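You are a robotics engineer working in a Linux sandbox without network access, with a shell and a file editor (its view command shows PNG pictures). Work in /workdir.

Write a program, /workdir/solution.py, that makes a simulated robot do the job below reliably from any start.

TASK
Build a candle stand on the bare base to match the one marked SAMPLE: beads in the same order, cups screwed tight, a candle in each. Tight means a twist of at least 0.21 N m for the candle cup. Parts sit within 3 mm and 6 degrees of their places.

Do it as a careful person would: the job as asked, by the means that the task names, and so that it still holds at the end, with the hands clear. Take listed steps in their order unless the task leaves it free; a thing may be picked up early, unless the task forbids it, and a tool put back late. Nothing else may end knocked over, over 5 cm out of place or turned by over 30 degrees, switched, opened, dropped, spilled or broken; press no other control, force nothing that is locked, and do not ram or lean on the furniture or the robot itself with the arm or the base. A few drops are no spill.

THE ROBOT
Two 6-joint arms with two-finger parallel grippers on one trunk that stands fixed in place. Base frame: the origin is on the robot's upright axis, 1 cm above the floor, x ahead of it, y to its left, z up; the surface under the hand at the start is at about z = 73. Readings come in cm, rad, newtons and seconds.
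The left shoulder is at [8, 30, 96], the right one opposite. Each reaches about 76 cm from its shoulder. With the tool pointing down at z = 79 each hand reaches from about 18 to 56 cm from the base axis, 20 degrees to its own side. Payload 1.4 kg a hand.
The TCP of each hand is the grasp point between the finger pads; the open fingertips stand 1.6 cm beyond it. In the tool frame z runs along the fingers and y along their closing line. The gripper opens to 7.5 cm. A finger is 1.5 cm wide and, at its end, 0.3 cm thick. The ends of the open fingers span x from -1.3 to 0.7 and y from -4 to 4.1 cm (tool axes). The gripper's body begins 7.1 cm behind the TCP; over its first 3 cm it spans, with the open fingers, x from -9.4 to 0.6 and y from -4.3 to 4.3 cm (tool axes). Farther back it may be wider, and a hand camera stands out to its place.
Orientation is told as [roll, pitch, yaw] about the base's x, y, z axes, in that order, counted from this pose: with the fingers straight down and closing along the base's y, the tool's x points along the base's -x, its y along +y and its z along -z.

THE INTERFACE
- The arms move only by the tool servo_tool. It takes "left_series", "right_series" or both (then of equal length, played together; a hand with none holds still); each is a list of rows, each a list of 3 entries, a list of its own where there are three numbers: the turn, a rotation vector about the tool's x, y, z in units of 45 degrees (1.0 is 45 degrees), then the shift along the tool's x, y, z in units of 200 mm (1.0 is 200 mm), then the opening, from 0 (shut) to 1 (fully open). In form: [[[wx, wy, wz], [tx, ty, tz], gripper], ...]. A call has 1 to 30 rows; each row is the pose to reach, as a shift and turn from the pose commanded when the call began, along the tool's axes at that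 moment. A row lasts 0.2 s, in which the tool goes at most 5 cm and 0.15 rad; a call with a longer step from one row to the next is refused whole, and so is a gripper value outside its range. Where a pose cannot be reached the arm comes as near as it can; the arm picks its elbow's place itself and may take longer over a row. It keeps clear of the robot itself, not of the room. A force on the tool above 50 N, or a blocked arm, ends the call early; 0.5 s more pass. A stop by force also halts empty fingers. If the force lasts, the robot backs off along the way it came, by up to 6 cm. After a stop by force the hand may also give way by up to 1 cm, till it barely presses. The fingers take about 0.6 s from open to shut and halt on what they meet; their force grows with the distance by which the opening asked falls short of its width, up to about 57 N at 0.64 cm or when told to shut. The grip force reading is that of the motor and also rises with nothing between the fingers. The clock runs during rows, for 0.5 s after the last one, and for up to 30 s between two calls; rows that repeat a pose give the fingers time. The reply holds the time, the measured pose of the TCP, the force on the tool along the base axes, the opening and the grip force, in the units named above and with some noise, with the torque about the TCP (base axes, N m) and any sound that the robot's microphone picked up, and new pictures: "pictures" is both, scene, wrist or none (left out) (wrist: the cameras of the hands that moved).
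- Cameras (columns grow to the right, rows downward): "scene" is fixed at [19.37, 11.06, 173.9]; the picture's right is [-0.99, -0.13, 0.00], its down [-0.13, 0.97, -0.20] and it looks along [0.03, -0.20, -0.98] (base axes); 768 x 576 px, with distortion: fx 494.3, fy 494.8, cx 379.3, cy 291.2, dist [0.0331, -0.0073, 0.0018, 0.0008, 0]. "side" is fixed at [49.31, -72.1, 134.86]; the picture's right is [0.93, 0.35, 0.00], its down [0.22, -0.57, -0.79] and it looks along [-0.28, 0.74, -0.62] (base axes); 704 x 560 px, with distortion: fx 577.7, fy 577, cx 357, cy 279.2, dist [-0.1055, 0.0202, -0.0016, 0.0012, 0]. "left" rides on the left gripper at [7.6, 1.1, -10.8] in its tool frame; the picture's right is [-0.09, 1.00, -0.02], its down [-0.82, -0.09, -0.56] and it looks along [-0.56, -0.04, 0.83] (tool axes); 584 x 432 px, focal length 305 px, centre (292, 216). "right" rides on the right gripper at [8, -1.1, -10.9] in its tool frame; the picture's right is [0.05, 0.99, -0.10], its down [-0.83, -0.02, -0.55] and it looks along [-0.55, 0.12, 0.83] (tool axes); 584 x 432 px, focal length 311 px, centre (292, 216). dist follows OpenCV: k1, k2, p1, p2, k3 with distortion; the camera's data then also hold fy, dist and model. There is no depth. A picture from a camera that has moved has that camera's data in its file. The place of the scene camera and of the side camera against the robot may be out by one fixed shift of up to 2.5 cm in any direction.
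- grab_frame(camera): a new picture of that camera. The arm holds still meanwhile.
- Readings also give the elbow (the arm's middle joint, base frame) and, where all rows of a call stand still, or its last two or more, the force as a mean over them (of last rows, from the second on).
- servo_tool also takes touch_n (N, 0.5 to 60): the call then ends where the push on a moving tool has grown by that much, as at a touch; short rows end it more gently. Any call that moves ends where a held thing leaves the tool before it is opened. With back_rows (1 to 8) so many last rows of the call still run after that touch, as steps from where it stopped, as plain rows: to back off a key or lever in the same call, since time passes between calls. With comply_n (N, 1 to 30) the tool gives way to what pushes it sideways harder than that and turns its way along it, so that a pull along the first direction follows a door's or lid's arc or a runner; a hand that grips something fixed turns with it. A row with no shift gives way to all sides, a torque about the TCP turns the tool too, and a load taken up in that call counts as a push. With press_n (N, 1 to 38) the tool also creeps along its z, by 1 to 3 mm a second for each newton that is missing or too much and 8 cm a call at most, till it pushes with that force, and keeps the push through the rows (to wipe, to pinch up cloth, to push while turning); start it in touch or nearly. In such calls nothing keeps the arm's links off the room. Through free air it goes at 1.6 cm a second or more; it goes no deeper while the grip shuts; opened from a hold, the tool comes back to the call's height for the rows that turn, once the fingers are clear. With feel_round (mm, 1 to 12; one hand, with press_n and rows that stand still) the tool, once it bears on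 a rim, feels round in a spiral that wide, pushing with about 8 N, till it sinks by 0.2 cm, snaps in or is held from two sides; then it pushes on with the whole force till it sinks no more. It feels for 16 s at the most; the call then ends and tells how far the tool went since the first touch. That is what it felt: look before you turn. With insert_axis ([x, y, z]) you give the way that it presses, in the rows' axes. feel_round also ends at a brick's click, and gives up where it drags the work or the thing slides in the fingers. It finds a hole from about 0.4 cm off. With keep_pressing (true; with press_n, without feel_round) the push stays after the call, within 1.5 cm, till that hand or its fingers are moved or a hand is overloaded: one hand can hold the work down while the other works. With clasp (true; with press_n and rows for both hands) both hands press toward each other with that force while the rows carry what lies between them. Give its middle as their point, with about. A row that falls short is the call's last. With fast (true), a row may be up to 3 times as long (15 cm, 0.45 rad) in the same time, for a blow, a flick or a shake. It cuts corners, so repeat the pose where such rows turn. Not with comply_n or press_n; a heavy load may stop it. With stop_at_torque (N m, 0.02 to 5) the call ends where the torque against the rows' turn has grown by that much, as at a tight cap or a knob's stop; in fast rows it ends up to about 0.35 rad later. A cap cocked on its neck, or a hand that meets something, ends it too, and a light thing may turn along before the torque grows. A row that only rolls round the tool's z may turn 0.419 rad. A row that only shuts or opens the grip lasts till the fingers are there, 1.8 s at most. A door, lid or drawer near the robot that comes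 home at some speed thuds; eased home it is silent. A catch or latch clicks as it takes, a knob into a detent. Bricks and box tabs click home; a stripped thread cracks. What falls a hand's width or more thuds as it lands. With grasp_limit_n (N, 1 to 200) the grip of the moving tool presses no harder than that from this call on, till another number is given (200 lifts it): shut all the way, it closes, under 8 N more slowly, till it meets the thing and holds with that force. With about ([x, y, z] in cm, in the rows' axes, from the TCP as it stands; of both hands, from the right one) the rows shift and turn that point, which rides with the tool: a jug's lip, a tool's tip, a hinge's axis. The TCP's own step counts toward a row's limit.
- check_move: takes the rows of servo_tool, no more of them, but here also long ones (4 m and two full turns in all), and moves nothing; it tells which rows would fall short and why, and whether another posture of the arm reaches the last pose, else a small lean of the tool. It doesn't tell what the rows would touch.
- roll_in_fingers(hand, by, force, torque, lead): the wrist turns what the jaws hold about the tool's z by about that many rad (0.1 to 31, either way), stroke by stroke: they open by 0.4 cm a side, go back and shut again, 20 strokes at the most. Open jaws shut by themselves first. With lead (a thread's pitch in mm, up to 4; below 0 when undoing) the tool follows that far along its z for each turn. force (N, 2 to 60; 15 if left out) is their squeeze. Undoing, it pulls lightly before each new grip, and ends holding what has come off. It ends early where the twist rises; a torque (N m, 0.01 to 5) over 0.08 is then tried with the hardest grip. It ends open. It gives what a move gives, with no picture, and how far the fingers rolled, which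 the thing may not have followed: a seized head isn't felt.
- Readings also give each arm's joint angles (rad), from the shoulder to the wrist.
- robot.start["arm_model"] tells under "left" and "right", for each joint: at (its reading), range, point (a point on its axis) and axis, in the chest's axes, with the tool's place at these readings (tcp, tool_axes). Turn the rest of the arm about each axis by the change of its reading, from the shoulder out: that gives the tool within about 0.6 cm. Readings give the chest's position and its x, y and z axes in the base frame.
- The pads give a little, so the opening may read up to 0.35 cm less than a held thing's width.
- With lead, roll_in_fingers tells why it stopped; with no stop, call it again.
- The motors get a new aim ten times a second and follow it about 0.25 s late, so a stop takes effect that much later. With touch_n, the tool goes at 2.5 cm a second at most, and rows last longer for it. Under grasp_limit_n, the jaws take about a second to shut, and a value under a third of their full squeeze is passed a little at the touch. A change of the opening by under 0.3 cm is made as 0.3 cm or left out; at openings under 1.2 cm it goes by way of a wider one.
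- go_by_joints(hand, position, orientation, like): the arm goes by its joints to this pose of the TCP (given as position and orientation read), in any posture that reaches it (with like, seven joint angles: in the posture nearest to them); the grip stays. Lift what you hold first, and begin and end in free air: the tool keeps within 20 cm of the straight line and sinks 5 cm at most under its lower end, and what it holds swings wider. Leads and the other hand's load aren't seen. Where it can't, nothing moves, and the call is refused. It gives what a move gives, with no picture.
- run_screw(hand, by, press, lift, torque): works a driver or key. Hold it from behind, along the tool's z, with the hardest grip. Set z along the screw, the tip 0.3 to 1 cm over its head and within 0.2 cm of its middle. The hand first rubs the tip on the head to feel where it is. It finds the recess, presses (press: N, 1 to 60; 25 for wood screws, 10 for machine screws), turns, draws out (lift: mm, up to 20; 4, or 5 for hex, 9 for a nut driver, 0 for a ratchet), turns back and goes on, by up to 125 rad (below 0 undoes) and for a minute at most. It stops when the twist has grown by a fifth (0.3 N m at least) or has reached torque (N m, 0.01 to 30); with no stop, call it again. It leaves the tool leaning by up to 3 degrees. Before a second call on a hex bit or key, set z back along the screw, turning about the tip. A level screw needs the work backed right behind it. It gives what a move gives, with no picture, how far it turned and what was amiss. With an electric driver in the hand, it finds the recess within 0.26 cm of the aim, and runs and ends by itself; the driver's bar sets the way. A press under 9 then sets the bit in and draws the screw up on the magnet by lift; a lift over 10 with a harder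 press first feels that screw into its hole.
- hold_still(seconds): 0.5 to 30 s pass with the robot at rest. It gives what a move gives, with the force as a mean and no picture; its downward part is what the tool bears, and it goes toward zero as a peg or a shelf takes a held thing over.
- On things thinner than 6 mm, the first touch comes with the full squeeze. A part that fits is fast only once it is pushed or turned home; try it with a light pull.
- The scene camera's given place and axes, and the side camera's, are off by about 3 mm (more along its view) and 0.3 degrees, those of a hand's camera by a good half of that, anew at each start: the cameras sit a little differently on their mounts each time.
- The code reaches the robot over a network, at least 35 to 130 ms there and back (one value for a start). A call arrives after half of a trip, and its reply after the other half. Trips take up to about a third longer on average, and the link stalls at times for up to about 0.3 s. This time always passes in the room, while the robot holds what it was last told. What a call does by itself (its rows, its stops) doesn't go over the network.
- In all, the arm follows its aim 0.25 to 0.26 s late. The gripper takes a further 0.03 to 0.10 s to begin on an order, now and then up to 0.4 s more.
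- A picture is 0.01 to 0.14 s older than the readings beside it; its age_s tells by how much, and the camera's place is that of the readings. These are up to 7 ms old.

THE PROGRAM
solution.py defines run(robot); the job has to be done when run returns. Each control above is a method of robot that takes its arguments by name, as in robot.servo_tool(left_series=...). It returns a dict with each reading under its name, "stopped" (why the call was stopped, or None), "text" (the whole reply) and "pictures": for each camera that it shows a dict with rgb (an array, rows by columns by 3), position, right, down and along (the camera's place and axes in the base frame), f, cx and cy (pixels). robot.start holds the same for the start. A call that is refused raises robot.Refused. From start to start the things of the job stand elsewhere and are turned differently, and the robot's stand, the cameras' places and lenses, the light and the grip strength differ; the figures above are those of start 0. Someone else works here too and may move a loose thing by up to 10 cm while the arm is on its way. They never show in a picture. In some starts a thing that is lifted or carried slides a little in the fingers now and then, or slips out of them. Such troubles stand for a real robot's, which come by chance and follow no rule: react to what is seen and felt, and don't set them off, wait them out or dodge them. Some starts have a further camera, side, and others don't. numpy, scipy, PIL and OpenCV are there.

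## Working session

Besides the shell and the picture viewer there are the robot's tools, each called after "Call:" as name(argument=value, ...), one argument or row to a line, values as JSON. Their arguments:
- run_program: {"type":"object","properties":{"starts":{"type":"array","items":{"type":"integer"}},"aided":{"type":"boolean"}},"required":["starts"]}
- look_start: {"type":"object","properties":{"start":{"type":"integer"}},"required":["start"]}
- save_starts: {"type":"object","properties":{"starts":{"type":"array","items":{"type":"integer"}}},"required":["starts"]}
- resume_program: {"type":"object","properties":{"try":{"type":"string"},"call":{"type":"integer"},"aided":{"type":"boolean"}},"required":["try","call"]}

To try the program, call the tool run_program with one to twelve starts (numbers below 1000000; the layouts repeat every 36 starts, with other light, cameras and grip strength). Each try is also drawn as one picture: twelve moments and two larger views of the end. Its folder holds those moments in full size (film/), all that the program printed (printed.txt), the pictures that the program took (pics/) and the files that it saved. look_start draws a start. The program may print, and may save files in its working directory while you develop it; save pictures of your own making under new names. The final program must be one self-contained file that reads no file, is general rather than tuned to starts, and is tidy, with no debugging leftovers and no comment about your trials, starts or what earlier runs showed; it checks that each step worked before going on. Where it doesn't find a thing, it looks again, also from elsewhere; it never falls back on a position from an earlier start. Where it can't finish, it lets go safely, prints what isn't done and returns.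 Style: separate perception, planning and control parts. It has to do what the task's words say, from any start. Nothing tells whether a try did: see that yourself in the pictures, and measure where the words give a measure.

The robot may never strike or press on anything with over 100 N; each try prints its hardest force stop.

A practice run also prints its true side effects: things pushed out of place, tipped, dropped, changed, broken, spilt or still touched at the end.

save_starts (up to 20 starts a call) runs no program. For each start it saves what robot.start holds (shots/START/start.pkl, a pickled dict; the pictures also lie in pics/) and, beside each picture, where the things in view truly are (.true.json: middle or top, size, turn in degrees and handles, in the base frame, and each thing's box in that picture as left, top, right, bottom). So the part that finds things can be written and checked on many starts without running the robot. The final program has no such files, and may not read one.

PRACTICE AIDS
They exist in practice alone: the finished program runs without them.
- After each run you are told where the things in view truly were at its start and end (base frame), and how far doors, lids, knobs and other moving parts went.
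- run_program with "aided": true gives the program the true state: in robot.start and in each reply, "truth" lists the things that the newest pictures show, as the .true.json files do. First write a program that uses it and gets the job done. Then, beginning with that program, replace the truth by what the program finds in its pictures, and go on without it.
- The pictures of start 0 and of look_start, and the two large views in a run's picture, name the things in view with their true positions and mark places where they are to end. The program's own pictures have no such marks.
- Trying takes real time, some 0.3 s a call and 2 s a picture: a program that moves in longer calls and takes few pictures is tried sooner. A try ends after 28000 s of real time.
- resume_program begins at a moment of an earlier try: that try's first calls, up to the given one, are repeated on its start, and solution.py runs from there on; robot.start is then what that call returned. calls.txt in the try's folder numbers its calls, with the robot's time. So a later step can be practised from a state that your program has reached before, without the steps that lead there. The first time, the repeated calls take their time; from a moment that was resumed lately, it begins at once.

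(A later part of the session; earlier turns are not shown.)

```bash
cd /workdir; mkdir -p dev view; cat > dev/summ.py <<'E'
import json,glob,pickle,numpy as np
from collections import Counter
for s in range(36):
    th={}
    for f in glob.glob(f'shots/{s}/pics/*.true.json'):
        for t in json.load(open(f))['things']:
            th[(t['name'],tuple(t.get('centre',t.get('top',[]))))]=t
    d=pickle.load(open(f'shots/{s}/start.pkl','rb'))
    c=Counter(k[0] for k in th)
    b=[t for t in th.values() if 'base' in t['name']]
    sz={t['name']:t['size'] for t in th.values()}
    print(s,list(d['pictures']),dict(c))
    print('   ',[(x['name'],x['centre'],x['size'],x['yaw'],x['foot_top_z']) for x in b], {k:v for k,v in sz.items() if 'bead' in k or 'candle' in k}, 'tilts',set(t['tilt'] for t in th.values()))
    print('   ',d['pictures']['scene']['position'],d['pictures']['scene']['along'],d['pictures']['scene']['f'],d['pictures']['scene']['rgb'].shape, d['pictures']['left']['rgb'].shape,d['pictures']['left']['f'])
E
python3 dev/summ.py
```

```text
0 ['scene', 'right', 'left', 'side'] {'bare stand base': 1, 'crystal bead': 3, 'pearl bead': 3, 'wax candle': 3, 'metal bead': 2, 'candle cup': 3, 'earring box': 1}
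    [('bare stand base', [33.8, -7.1, 78.6], [23.5, 7.8, 11.0], -99.0, [73.0, 84.1])] {'crystal bead': [2.8, 2.8, 2.2], 'pearl bead': [2.8, 2.8, 2.2], 'wax candle': [2.9, 2.9, 6.6], 'metal bead': [2.8, 2.8, 2.2], 'candle cup': [3.8, 3.8, 2.6]} tilts {0}
    [ 19.37  11.06 173.9 ] [ 0.0268 -0.2013 -0.9792] 494.3 (576, 768, 3) (432, 584, 3) 304.6
1 ['scene', 'right', 'left', 'side'] {'bare stand base': 1, 'crystal bead': 3, 'pearl bead': 3, 'wax candle': 3, 'metal bead': 2, 'candle cup': 3}
    [('bare stand base', [57.0, 13.7, 79.1], [22.3, 7.4, 10.5], 110.0, [73.9, 84.4])] {'crystal bead': [2.7, 2.7, 2.0], 'pearl bead': [2.7, 2.7, 2.0], 'wax candle': [2.8, 2.8, 6.3], 'metal bead': [2.7, 2.7, 2.0], 'candle cup': [3.6, 3.6, 2.5]} tilts {0}
    [ 60.11  15.36 178.31] [-0.1237 -0.0404 -0.9915] 610.7 (576, 768, 3) (432, 584, 3) 351.6
2 ['scene', 'right', 'left', 'side'] {'bare stand base': 1, 'crystal bead': 3, 'pearl bead': 3, 'wax candle': 3, 'metal bead': 2, 'candle cup': 3, 'earring box': 1}
    [('bare stand base', [43.9, 9.7, 79.8], [23.1, 7.7, 10.9], -69.0, [74.4, 85.3])] {'crystal bead': [2.8, 2.8, 2.1], 'pearl bead': [2.8, 2.8, 2.1], 'wax candle': [2.9, 2.9, 6.6], 'metal bead': [2.8, 2.8, 2.1], 'candle cup': [3.8, 3.8, 2.6]} tilts {0, 90}
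    [ 12.92  -7.89 183.97] [ 0.1488  0.2536 -0.9558] 637.4 (576, 768, 3) (432, 584, 3) 344.2
3 ['scene', 'right', 'left', 'side'] {'bare stand base': 1, 'crystal bead': 3, 'pearl bead': 3, 'wax candle': 3, 'metal bead': 2, 'candle cup': 3, 'earring box': 1}
    [('bare stand base', [58.5, 5.2, 80.1], [22.3, 7.4, 10.5], 88.0, [74.8, 85.3])] {'crystal bead': [2.7, 2.7, 2.0], 'pearl bead': [2.7, 2.7, 2.0], 'wax candle': [2.8, 2.8, 6.3], 'metal bead': [2.7, 2.7, 2.0], 'candle cup': [3.6, 3.6, 2.5]} tilts {0}
    [ 21.32  -1.98 175.65] [ 0.2113  0.0555 -0.9759] 686.4 (576, 768, 3) (432, 584, 3) 344.1
4 ['scene', 'right', 'left', 'side'] {'bare stand base': 1, 'crystal bead': 3, 'pearl bead': 3, 'wax candle': 3, 'metal bead': 2, 'candle cup': 3}
    [('bare stand base', [46.1, -3.5, 80.2], [23.2, 7.7, 10.9], 70.0, [74.7, 85.6])] {'crystal bead': [2.8, 2.8, 2.1], 'pearl bead': [2.8, 2.8, 2.1], 'wax candle': [2.9, 2.9, 6.6], 'metal bead': [2.8, 2.8, 2.1], 'candle cup': [3.8, 3.8, 2.6]} tilts {0}
    [ 65.42  17.04 181.28] [-0.3555 -0.0494 -0.9333] 628.8 (576, 768, 3) (432, 584, 3) 289.5
5 ['scene', 'right', 'left', 'side'] {'bare stand base': 1, 'crystal bead': 3, 'pearl bead': 3, 'wax candle': 3, 'metal bead': 2, 'candle cup': 3, 'earring box': 1}
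    [('bare stand base', [61.9, 1.3, 78.6], [22.3, 7.4, 10.5], -75.0, [73.3, 83.8])] {'crystal bead': [2.7, 2.7, 2.0], 'pearl bead': [2.7, 2.7, 2.0], 'wax candle': [2.8, 2.8, 6.3], 'metal bead': [2.7, 2.7, 2.0], 'candle cup': [3.6, 3.6, 2.5]} tilts {0}
    [ 23.98  25.64 174.27] [ 0.1834 -0.2827 -0.9415] 750.2 (576, 768, 3) (432, 584, 3) 287.9
6 ['scene', 'right', 'left', 'side'] {'bare stand base': 1, 'crystal bead': 3, 'pearl bead': 3, 'wax candle': 3, 'metal bead': 2, 'candle cup': 3}
    [('bare stand base', [52.8, 47.7, 79.3], [24.0, 8.0, 11.3], -82.0, [73.7, 84.9])] {'crystal bead': [2.9, 2.9, 2.2], 'pearl bead': [2.9, 2.9, 2.2], 'wax candle': [3.0, 3.0, 6.8], 'metal bead': [2.9, 2.9, 2.2], 'candle cup': [3.9, 3.9, 2.7]} tilts {0}
    [  7.75   5.98 216.29] [ 0.2228  0.0438 -0.9739] 777.3 (576, 768, 3) (432, 584, 3) 348.3
7 ['scene', 'right', 'left', 'side'] {'bare stand base': 1, 'crystal bead': 3, 'pearl bead': 3, 'wax candle': 3, 'metal bead': 2, 'candle cup': 3, 'sample candle stand': 1}
    [('bare stand base', [32.4, 4.5, 80.2], [22.7, 7.6, 10.7], -27.0, [74.9, 85.6])] {'crystal bead': [2.7, 2.7, 2.1], 'pearl bead': [2.7, 2.7, 2.1], 'wax candle': [2.8, 2.8, 6.4], 'metal bead': [2.7, 2.7, 2.1], 'candle cup': [3.7, 3.7, 2.6], 'sample candle stand': [22.7, 10.2, 17.7]} tilts {0}
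    [-11.97 -14.4  206.44] [ 0.3009  0.1735 -0.9377] 785.1 (576, 768, 3) (432, 584, 3) 287.7
8 ['scene', 'right', 'left', 'side'] {'bare stand base': 1, 'crystal bead': 3, 'pearl bead': 3, 'wax candle': 3, 'metal bead': 2, 'candle cup': 3}
    [('bare stand base', [46.8, 3.4, 78.3], [22.3, 7.4, 10.5], 86.0, [73.0, 83.5])] {'crystal bead': [2.7, 2.7, 2.0], 'pearl bead': [2.7, 2.7, 2.0], 'wax candle': [2.8, 2.8, 6.3], 'metal bead': [2.7, 2.7, 2.0], 'candle cup': [3.6, 3.6, 2.5]} tilts {0}
    [ 49.08   1.6  177.82] [-0.0671  0.0055 -0.9977] 748.3 (576, 768, 3) (432, 584, 3) 339.5
9 ['scene', 'right', 'left', 'side'] {'bare stand base': 1, 'crystal bead': 3, 'pearl bead': 3, 'wax candle': 3, 'metal bead': 2, 'candle cup': 3}
    [('bare stand base', [47.7, 13.0, 79.4], [22.2, 7.4, 10.4], 4.0, [74.2, 84.6])] {'crystal bead': [2.7, 2.7, 2.0], 'pearl bead': [2.7, 2.7, 2.0], 'wax candle': [2.8, 2.8, 6.3], 'metal bead': [2.7, 2.7, 2.0], 'candle cup': [3.6, 3.6, 2.5]} tilts {0}
    [ 28.44 -25.51 178.95] [ 0.1282  0.3266 -0.9364] 800.8 (576, 768, 3) (432, 584, 3) 337.4
10 ['scene', 'right', 'left', 'side'] {'bare stand base': 1, 'crystal bead': 3, 'pearl bead': 3, 'wax candle': 3, 'metal bead': 2, 'candle cup': 3, 'earring box': 1}
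    [('bare stand base', [37.5, -16.3, 79.2], [23.5, 7.8, 11.1], -173.0, [73.6, 84.7])] {'crystal bead': [2.8, 2.8, 2.2], 'pearl bead': [2.8, 2.8, 2.2], 'wax candle': [2.9, 2.9, 6.7], 'metal bead': [2.8, 2.8, 2.2], 'candle cup': [3.8, 3.8, 2.6]} tilts {0}
    [  4.86 -26.74 210.42] [ 0.2667  0.1519 -0.9517] 800.8 (576, 768, 3) (432, 584, 3) 327.5
11 ['scene', 'right', 'left', 'side'] {'bare stand base': 1, 'crystal bead': 3, 'pearl bead': 3, 'wax candle': 3, 'metal bead': 2, 'candle cup': 3}
    [('bare stand base', [52.9, -7.1, 79.7], [23.5, 7.8, 11.1], -175.0, [74.2, 85.3])] {'crystal bead': [2.8, 2.8, 2.2], 'pearl bead': [2.8, 2.8, 2.2], 'wax candle': [2.9, 2.9, 6.7], 'metal bead': [2.8, 2.8, 2.2], 'candle cup': [3.8, 3.8, 2.6]} tilts {0}
    [ 15.27 -23.9  174.62] [ 0.2254  0.2833 -0.9322] 776.6 (576, 768, 3) (432, 584, 3) 318.4
12 ['scene', 'right', 'left', 'side'] {'bare stand base': 1, 'crystal bead': 3, 'pearl bead': 3, 'wax candle': 3, 'metal bead': 2, 'candle cup': 3}
    [('bare stand base', [60.9, 4.2, 79.1], [23.0, 7.7, 10.8], -28.0, [73.6, 84.5])] {'crystal bead': [2.8, 2.8, 2.1], 'pearl bead': [2.8, 2.8, 2.1], 'wax candle': [2.9, 2.9, 6.5], 'metal bead': [2.8, 2.8, 2.1], 'candle cup': [3.7, 3.7, 2.6]} tilts {0}
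    [ 52.64  -0.29 185.52] [-0.0534  0.0291 -0.9981] 672.2 (576, 768, 3) (432, 584, 3) 309.7
13 ['scene', 'right', 'left', 'side'] {'bare stand base': 1, 'crystal bead': 3, 'pearl bead': 3, 'wax candle': 3, 'metal bead': 2, 'candle cup': 3, 'earring box': 1}
    [('bare stand base', [38.1, -9.8, 80.2], [22.7, 7.6, 10.7], 175.0, [74.9, 85.6])] {'crystal bead': [2.7, 2.7, 2.1], 'pearl bead': [2.7, 2.7, 2.1], 'wax candle': [2.8, 2.8, 6.4], 'metal bead': [2.7, 2.7, 2.1], 'candle cup': [3.7, 3.7, 2.6]} tilts {0}
    [ 18.52  -0.95 179.74] [ 1.997e-01  9.000e-04 -9.799e-01] 586.0 (576, 768, 3) (432, 584, 3) 298.3
14 ['scene', 'right', 'left', 'side'] {'bare stand base': 1, 'crystal bead': 3, 'pearl bead': 3, 'wax candle': 3, 'metal bead': 2, 'candle cup': 3}
    [('bare stand base', [48.4, 12.4, 79.0], [23.5, 7.8, 11.1], 92.0, [73.5, 84.6])] {'crystal bead': [2.8, 2.8, 2.2], 'pearl bead': [2.8, 2.8, 2.2], 'wax candle': [2.9, 2.9, 6.7], 'metal bead': [2.8, 2.8, 2.2], 'candle cup': [3.8, 3.8, 2.6]} tilts {0}
    [ 64.29  -6.18 210.04] [-0.1376  0.1785 -0.9743] 785.1 (576, 768, 3) (432, 584, 3) 324.6
15 ['scene', 'right', 'left', 'side'] {'bare stand base': 1, 'crystal bead': 3, 'pearl bead': 3, 'wax candle': 3, 'metal bead': 2, 'candle cup': 3}
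    [('bare stand base', [44.1, -0.5, 79.3], [23.6, 7.9, 11.1], -110.0, [73.7, 84.8])] {'crystal bead': [2.9, 2.9, 2.2], 'pearl bead': [2.9, 2.9, 2.2], 'wax candle': [3.0, 3.0, 6.7], 'metal bead': [2.9, 2.9, 2.2], 'candle cup': [3.8, 3.8, 2.7]} tilts {0}
    [ 67.65   2.22 175.47] [-0.3298 -0.0249 -0.9437] 767.6 (576, 768, 3) (432, 584, 3) 308.3
16 ['scene', 'right', 'left', 'side'] {'bare stand base': 1, 'crystal bead': 3, 'pearl bead': 3, 'wax candle': 3, 'metal bead': 2, 'candle cup': 3, 'earring box': 1}
    [('bare stand base', [45.0, -10.4, 78.9], [22.2, 7.4, 10.4], -38.0, [73.6, 84.1])] {'crystal bead': [2.7, 2.7, 2.0], 'pearl bead': [2.7, 2.7, 2.0], 'wax candle': [2.8, 2.8, 6.3], 'metal bead': [2.7, 2.7, 2.0], 'candle cup': [3.6, 3.6, 2.5]} tilts {0, 90}
    [ 26.25 -41.02 177.14] [ 0.133   0.3839 -0.9137] 650.2 (576, 768, 3) (432, 584, 3) 322.8
17 ['scene', 'right', 'left', 'side'] {'bare stand base': 1, 'crystal bead': 3, 'pearl bead': 3, 'wax candle': 3, 'metal bead': 2, 'candle cup': 3, 'earring box': 1}
    [('bare stand base', [42.6, 9.1, 78.6], [22.2, 7.4, 10.5], -80.0, [73.4, 83.8])] {'crystal bead': [2.7, 2.7, 2.0], 'pearl bead': [2.7, 2.7, 2.0], 'wax candle': [2.8, 2.8, 6.3], 'metal bead': [2.7, 2.7, 2.0], 'candle cup': [3.6, 3.6, 2.5]} tilts {0}
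    [ 67.08  48.99 160.3 ] [-0.2911 -0.4883 -0.8227] 700.3 (576, 768, 3) (432, 584, 3) 293.8
18 ['scene', 'right', 'left', 'side'] {'bare stand base': 1, 'crystal bead': 3, 'pearl bead': 3, 'wax candle': 3, 'metal bead': 2, 'candle cup': 3, 'earring box': 1}
    [('bare stand base', [48.6, 1.3, 80.2], [22.5, 7.5, 10.6], -95.0, [74.9, 85.5])] {'crystal bead': [2.7, 2.7, 2.1], 'pearl bead': [2.7, 2.7, 2.1], 'wax candle': [2.8, 2.8, 6.4], 'metal bead': [2.7, 2.7, 2.1], 'candle cup': [3.7, 3.7, 2.5]} tilts {0}
    [ 12.58  29.94 172.85] [ 0.2589 -0.2597 -0.9304] 765.4 (576, 768, 3) (432, 584, 3) 296.6
19 ['scene', 'right', 'left', 'side'] {'bare stand base': 1, 'crystal bead': 3, 'pearl bead': 3, 'wax candle': 3, 'metal bead': 2, 'candle cup': 3, 'earring box': 1}
    [('bare stand base', [33.0, -8.0, 78.9], [22.9, 7.6, 10.8], 30.0, [73.5, 84.3])] {'crystal bead': [2.8, 2.8, 2.1], 'pearl bead': [2.8, 2.8, 2.1], 'wax candle': [2.9, 2.9, 6.5], 'metal bead': [2.8, 2.8, 2.1], 'candle cup': [3.7, 3.7, 2.6]} tilts {0}
    [ 16.68 -28.74 175.95] [ 0.2062  0.2855 -0.9359] 777.3 (576, 768, 3) (432, 584, 3) 307.6
20 ['scene', 'right', 'left', 'side'] {'bare stand base': 1, 'crystal bead': 3, 'pearl bead': 3, 'wax candle': 3, 'metal bead': 2, 'candle cup': 3, 'earring box': 1}
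    [('bare stand base', [54.7, -10.0, 79.3], [23.1, 7.7, 10.9], -113.0, [73.9, 84.7])] {'crystal bead': [2.8, 2.8, 2.1], 'pearl bead': [2.8, 2.8, 2.1], 'wax candle': [2.9, 2.9, 6.5], 'metal bead': [2.8, 2.8, 2.1], 'candle cup': [3.7, 3.7, 2.6]} tilts {0}
    [ 56.57 -36.4  179.41] [-0.0844  0.3484 -0.9335] 603.3 (576, 768, 3) (432, 584, 3) 320.1
21 ['scene', 'right', 'left', 'side'] {'bare stand base': 1, 'crystal bead': 3, 'pearl bead': 3, 'wax candle': 3, 'metal bead': 2, 'candle cup': 3, 'earring box': 1}
    [('bare stand base', [61.0, -8.0, 79.1], [23.6, 7.9, 11.1], -174.0, [73.6, 84.7])] {'crystal bead': [2.9, 2.9, 2.2], 'pearl bead': [2.9, 2.9, 2.2], 'wax candle': [3.0, 3.0, 6.7], 'metal bead': [2.9, 2.9, 2.2], 'candle cup': [3.8, 3.8, 2.7]} tilts {0}
    [ 20.68 -34.76 210.5 ] [ 0.2317  0.1896 -0.9541] 769.6 (576, 768, 3) (432, 584, 3) 327.1
22 ['scene', 'right', 'left', 'side'] {'bare stand base': 1, 'crystal bead': 3, 'pearl bead': 3, 'wax candle': 3, 'metal bead': 2, 'candle cup': 3, 'earring box': 1}
    [('bare stand base', [35.9, 10.3, 79.2], [23.8, 7.9, 11.2], -172.0, [73.5, 84.8])] {'crystal bead': [2.9, 2.9, 2.2], 'pearl bead': [2.9, 2.9, 2.2], 'wax candle': [3.0, 3.0, 6.8], 'metal bead': [2.9, 2.9, 2.2], 'candle cup': [3.9, 3.9, 2.7]} tilts {0}
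    [ 62.65 -14.81 178.36] [-0.2198  0.2985 -0.9287] 680.4 (576, 768, 3) (432, 584, 3) 298.5
23 ['scene', 'right', 'left', 'side'] {'bare stand base': 1, 'crystal bead': 3, 'pearl bead': 3, 'wax candle': 3, 'metal bead': 2, 'candle cup': 3}
    [('bare stand base', [52.5, 1.1, 79.4], [22.4, 7.5, 10.5], -88.0, [74.1, 84.7])] {'crystal bead': [2.7, 2.7, 2.1], 'pearl bead': [2.7, 2.7, 2.1], 'wax candle': [2.8, 2.8, 6.3], 'metal bead': [2.7, 2.7, 2.1], 'candle cup': [3.6, 3.6, 2.5]} tilts {0}
    [ 60.13   4.38 185.17] [-0.149  -0.0664 -0.9866] 587.9 (576, 768, 3) (432, 584, 3) 288.3
24 ['scene', 'right', 'left', 'side'] {'bare stand base': 1, 'crystal bead': 3, 'pearl bead': 3, 'wax candle': 3, 'metal bead': 2, 'candle cup': 3}
    [('bare stand base', [47.9, 3.9, 78.8], [23.2, 7.7, 10.9], -70.0, [73.3, 84.2])] {'crystal bead': [2.8, 2.8, 2.1], 'pearl bead': [2.8, 2.8, 2.1], 'wax candle': [2.9, 2.9, 6.6], 'metal bead': [2.8, 2.8, 2.1], 'candle cup': [3.8, 3.8, 2.6]} tilts {0}
    [ 66.21  15.56 178.73] [-2.127e-01 -4.000e-04 -9.771e-01] 679.0 (576, 768, 3) (432, 584, 3) 350.7
25 ['scene', 'right', 'left', 'side'] {'bare stand base': 1, 'crystal bead': 3, 'pearl bead': 3, 'wax candle': 3, 'metal bead': 2, 'candle cup': 3, 'earring box': 1}
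    [('bare stand base', [42.1, -8.8, 79.8], [23.4, 7.8, 11.0], -21.0, [74.2, 85.3])] {'crystal bead': [2.8, 2.8, 2.1], 'pearl bead': [2.8, 2.8, 2.1], 'wax candle': [2.9, 2.9, 6.6], 'metal bead': [2.8, 2.8, 2.1], 'candle cup': [3.8, 3.8, 2.6]} tilts {0}
    [ 11.32  22.12 175.36] [ 0.2767 -0.2229 -0.9348] 782.5 (576, 768, 3) (432, 584, 3) 344.3
26 ['scene', 'right', 'left', 'side'] {'bare stand base': 1, 'crystal bead': 3, 'pearl bead': 3, 'wax candle': 3, 'metal bead': 2, 'candle cup': 3, 'earring box': 1}
    [('bare stand base', [43.3, 16.4, 79.6], [23.8, 7.9, 11.2], -89.0, [74.0, 85.2])] {'crystal bead': [2.9, 2.9, 2.2], 'pearl bead': [2.9, 2.9, 2.2], 'wax candle': [3.0, 3.0, 6.7], 'metal bead': [2.9, 2.9, 2.2], 'candle cup': [3.9, 3.9, 2.7]} tilts {0}
    [ 36.39 -16.49 186.04] [ 0.0183  0.2994 -0.9539] 785.1 (576, 768, 3) (432, 584, 3) 342.4
27 ['scene', 'right', 'left', 'side'] {'bare stand base': 1, 'crystal bead': 3, 'pearl bead': 3, 'wax candle': 3, 'metal bead': 2, 'candle cup': 3}
    [('bare stand base', [40.2, 10.8, 78.7], [22.3, 7.4, 10.5], -70.0, [73.4, 83.9])] {'crystal bead': [2.7, 2.7, 2.0], 'pearl bead': [2.7, 2.7, 2.0], 'wax candle': [2.8, 2.8, 6.3], 'metal bead': [2.7, 2.7, 2.0], 'candle cup': [3.6, 3.6, 2.5]} tilts {0}
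    [  7.52 -20.28 205.5 ] [ 0.2243  0.2095 -0.9517] 792.9 (576, 768, 3) (432, 584, 3) 307.4
28 ['scene', 'right', 'left', 'side'] {'bare stand base': 1, 'crystal bead': 3, 'pearl bead': 3, 'wax candle': 3, 'metal bead': 2, 'candle cup': 3}
    [('bare stand base', [42.7, -6.7, 79.4], [22.8, 7.6, 10.8], -93.0, [74.0, 84.8])] {'crystal bead': [2.8, 2.8, 2.1], 'pearl bead': [2.8, 2.8, 2.1], 'wax candle': [2.9, 2.9, 6.5], 'metal bead': [2.8, 2.8, 2.1], 'candle cup': [3.7, 3.7, 2.6]} tilts {0}
    [ 59.01 -21.56 172.4 ] [-0.185   0.2091 -0.9602] 629.7 (576, 768, 3) (432, 584, 3) 329.9
29 ['scene', 'right', 'left', 'side'] {'bare stand base': 1, 'crystal bead': 3, 'pearl bead': 3, 'wax candle': 3, 'metal bead': 2, 'candle cup': 3, 'earring box': 1}
    [('bare stand base', [39.1, 6.4, 78.9], [23.9, 8.0, 11.2], 10.0, [73.3, 84.5])] {'crystal bead': [2.9, 2.9, 2.2], 'pearl bead': [2.9, 2.9, 2.2], 'wax candle': [3.0, 3.0, 6.8], 'metal bead': [2.9, 2.9, 2.2], 'candle cup': [3.9, 3.9, 2.7]} tilts {0}
    [ 26.38 -12.97 180.99] [ 0.0684  0.1375 -0.9881] 519.6 (576, 768, 3) (432, 584, 3) 284.6
30 ['scene', 'right', 'left', 'side'] {'bare stand base': 1, 'crystal bead': 3, 'pearl bead': 3, 'wax candle': 3, 'metal bead': 2, 'candle cup': 3, 'earring box': 1}
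    [('bare stand base', [42.0, -13.6, 79.7], [22.6, 7.5, 10.6], -172.0, [74.3, 85.0])] {'crystal bead': [2.7, 2.7, 2.1], 'pearl bead': [2.7, 2.7, 2.1], 'wax candle': [2.8, 2.8, 6.4], 'metal bead': [2.7, 2.7, 2.1], 'candle cup': [3.7, 3.7, 2.5]} tilts {0, 90}
    [ 48.28 -34.15 181.32] [-0.1515  0.1952 -0.969 ] 541.8 (576, 768, 3) (432, 584, 3) 310.5
31 ['scene', 'right', 'left', 'side'] {'bare stand base': 1, 'crystal bead': 3, 'pearl bead': 3, 'wax candle': 3, 'metal bead': 2, 'candle cup': 3, 'sample candle stand': 1}
    [('bare stand base', [39.8, 0.9, 79.9], [23.4, 7.8, 11.0], 97.0, [74.4, 85.4])] {'crystal bead': [2.8, 2.8, 2.1], 'pearl bead': [2.8, 2.8, 2.1], 'wax candle': [2.9, 2.9, 6.6], 'metal bead': [2.8, 2.8, 2.1], 'candle cup': [3.8, 3.8, 2.6], 'sample candle stand': [23.4, 10.6, 18.3]} tilts {0}
    [ 16.11  -9.59 181.49] [ 0.2116  0.1599 -0.9642] 777.3 (576, 768, 3) (432, 584, 3) 331.3
32 ['scene', 'right', 'left', 'side'] {'bare stand base': 1, 'crystal bead': 3, 'pearl bead': 3, 'wax candle': 3, 'metal bead': 2, 'candle cup': 3}
    [('bare stand base', [34.3, 3.9, 79.1], [22.4, 7.5, 10.5], -158.0, [73.9, 84.4])] {'crystal bead': [2.7, 2.7, 2.1], 'pearl bead': [2.7, 2.7, 2.1], 'wax candle': [2.8, 2.8, 6.3], 'metal bead': [2.7, 2.7, 2.1], 'candle cup': [3.6, 3.6, 2.5]} tilts {0}
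    [ 56.27   1.67 172.14] [-0.2565  0.1149 -0.9597] 704.9 (576, 768, 3) (432, 584, 3) 326.7
33 ['scene', 'right', 'left', 'side'] {'bare stand base': 1, 'crystal bead': 3, 'pearl bead': 3, 'wax candle': 3, 'metal bead': 2, 'candle cup': 3}
    [('bare stand base', [48.5, 7.8, 78.8], [23.2, 7.7, 10.9], -81.0, [73.3, 84.2])] {'crystal bead': [2.8, 2.8, 2.1], 'pearl bead': [2.8, 2.8, 2.1], 'wax candle': [2.9, 2.9, 6.6], 'metal bead': [2.8, 2.8, 2.1], 'candle cup': [3.8, 3.8, 2.6]} tilts {0}
    [ 32.6  -24.84 179.53] [ 0.0808  0.1124 -0.9904] 615.3 (576, 768, 3) (432, 584, 3) 336.5
34 ['scene', 'right', 'left', 'side'] {'bare stand base': 1, 'crystal bead': 3, 'pearl bead': 3, 'wax candle': 3, 'metal bead': 2, 'candle cup': 3, 'sample candle stand': 1}
    [('bare stand base', [40.8, 4.8, 79.9], [22.6, 7.5, 10.7], 64.0, [74.6, 85.2])] {'crystal bead': [2.7, 2.7, 2.1], 'pearl bead': [2.7, 2.7, 2.1], 'wax candle': [2.8, 2.8, 6.4], 'metal bead': [2.7, 2.7, 2.1], 'candle cup': [3.7, 3.7, 2.5], 'sample candle stand': [22.6, 10.2, 17.7]} tilts {0}
    [ 62.94  15.79 173.15] [-0.283  -0.073  -0.9563] 713.2 (576, 768, 3) (432, 584, 3) 340.2
35 ['scene', 'right', 'left', 'side'] {'bare stand base': 1, 'crystal bead': 3, 'pearl bead': 3, 'wax candle': 3, 'metal bead': 2, 'candle cup': 3}
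    [('bare stand base', [52.5, 10.0, 80.6], [23.6, 7.9, 11.1], -93.0, [75.0, 86.1])] {'crystal bead': [2.9, 2.9, 2.2], 'pearl bead': [2.9, 2.9, 2.2], 'wax candle': [3.0, 3.0, 6.7], 'metal bead': [2.9, 2.9, 2.2], 'candle cup': [3.8, 3.8, 2.7]} tilts {0}
    [ 28.79   4.96 182.64] [ 0.1287 -0.065  -0.9896] 597.5 (576, 768, 3) (432, 584, 3) 307.6
```

```bash
cd /workdir; cat > dev/mont.py <<'E'
import sys,cv2,numpy as np
def mont(files,out,cols=3,scale=1.0,labels=None):
    ims=[]
    for i,f in enumerate(files):
        im=cv2.imread(f) if isinstance(f,str) else f
        if scale!=1: im=cv2.resize(im,None,fx=scale,fy=scale,interpolation=cv2.INTER_AREA if scale<1 else cv2.INTER_CUBIC)
        im=im.copy()
        if labels: cv2.putText(im,str(labels[i]),(5,20),0,0.7,(0,255,255),2)
        ims.append(im)
    h=max(i.shape[0] for i in ims);w=max(i.shape[1] for i in ims)
    rows=(len(ims)+cols-1)//cols
    M=np.zeros((rows*h,cols*w,3),np.uint8)
    for k,im in enumerate(ims):
        r,c=divmod(k,cols);M[r*h:r*h+im.shape[0],c*w:c*w+im.shape[1]]=im
    cv2.imwrite(out,M)
if __name__=='__main__':
    mont(sys.argv[4:],sys.argv[1],int(sys.argv[2]),float(sys.argv[3]),[f.split('/')[-1][:-4] for f in sys.argv[4:]])
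E
python3 -c "
import sys; sys.path.insert(0,'dev')
from mont import mont
for k in range(4):
    r=range(9*k,9*k+9)
    mont([f'shots/{s}/pics/000_scene.png' for s in r],f'view/sc{k}.png',3,0.8,list(r))
"
grep -l '"tilt": 90' shots/*/pics/000_scene.true.json | while read f; do echo $f; python3 -c "
import json,sys
for t in json.load(open('$f'))['things']:
    if t['tilt']: print(t)
"; done; python3 -c "
import json
for s in (7,31,34):
  for t in json.load(open(f'shots/{s}/pics/000_scene.true.json'))['things']:
    if 'sample' in t['name']: print(t)
"
```

```text
shots/16/pics/000_scene.true.json
{'name': 'earring box', 'centre': [39.8, 38.1, 76.7], 'size': [6.0, 4.7, 1.6], 'yaw': -113.0, 'tilt': 90, 'foot_top_z': [73.6, 79.7]}
shots/2/pics/000_scene.true.json
{'name': 'earring box', 'centre': [28.0, 63.6, 76.7], 'size': [5.8, 4.6, 1.6], 'yaw': -85.0, 'tilt': 90, 'foot_top_z': [74.4, 79.0]}
shots/30/pics/000_scene.true.json
{'name': 'earring box', 'centre': [45.7, 36.2, 77.2], 'size': [5.7, 4.4, 1.6], 'yaw': 72.0, 'tilt': 90, 'foot_top_z': [74.3, 80.0], 'box': [575, 118, 608, 147]}
{'name': 'sample candle stand', 'centre': [59.6, -13.6, 83.7], 'size': [22.7, 10.2, 17.7], 'yaw': -78.0, 'tilt': 0, 'foot_top_z': [74.9, 92.6], 'box': [533, 156, 673, 249]}
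{'name': 'sample candle stand', 'centre': [66.5, 21.8, 83.5], 'size': [23.4, 10.6, 18.3], 'yaw': -56.0, 'tilt': 0, 'foot_top_z': [74.4, 92.7], 'box': [333, 1, 492, 123]}
{'name': 'sample candle stand', 'centre': [66.7, 3.4, 83.4], 'size': [22.6, 10.2, 17.7], 'yaw': -112.0, 'tilt': 0, 'foot_top_z': [74.6, 92.3], 'box': [201, 434, 375, 579]}
```

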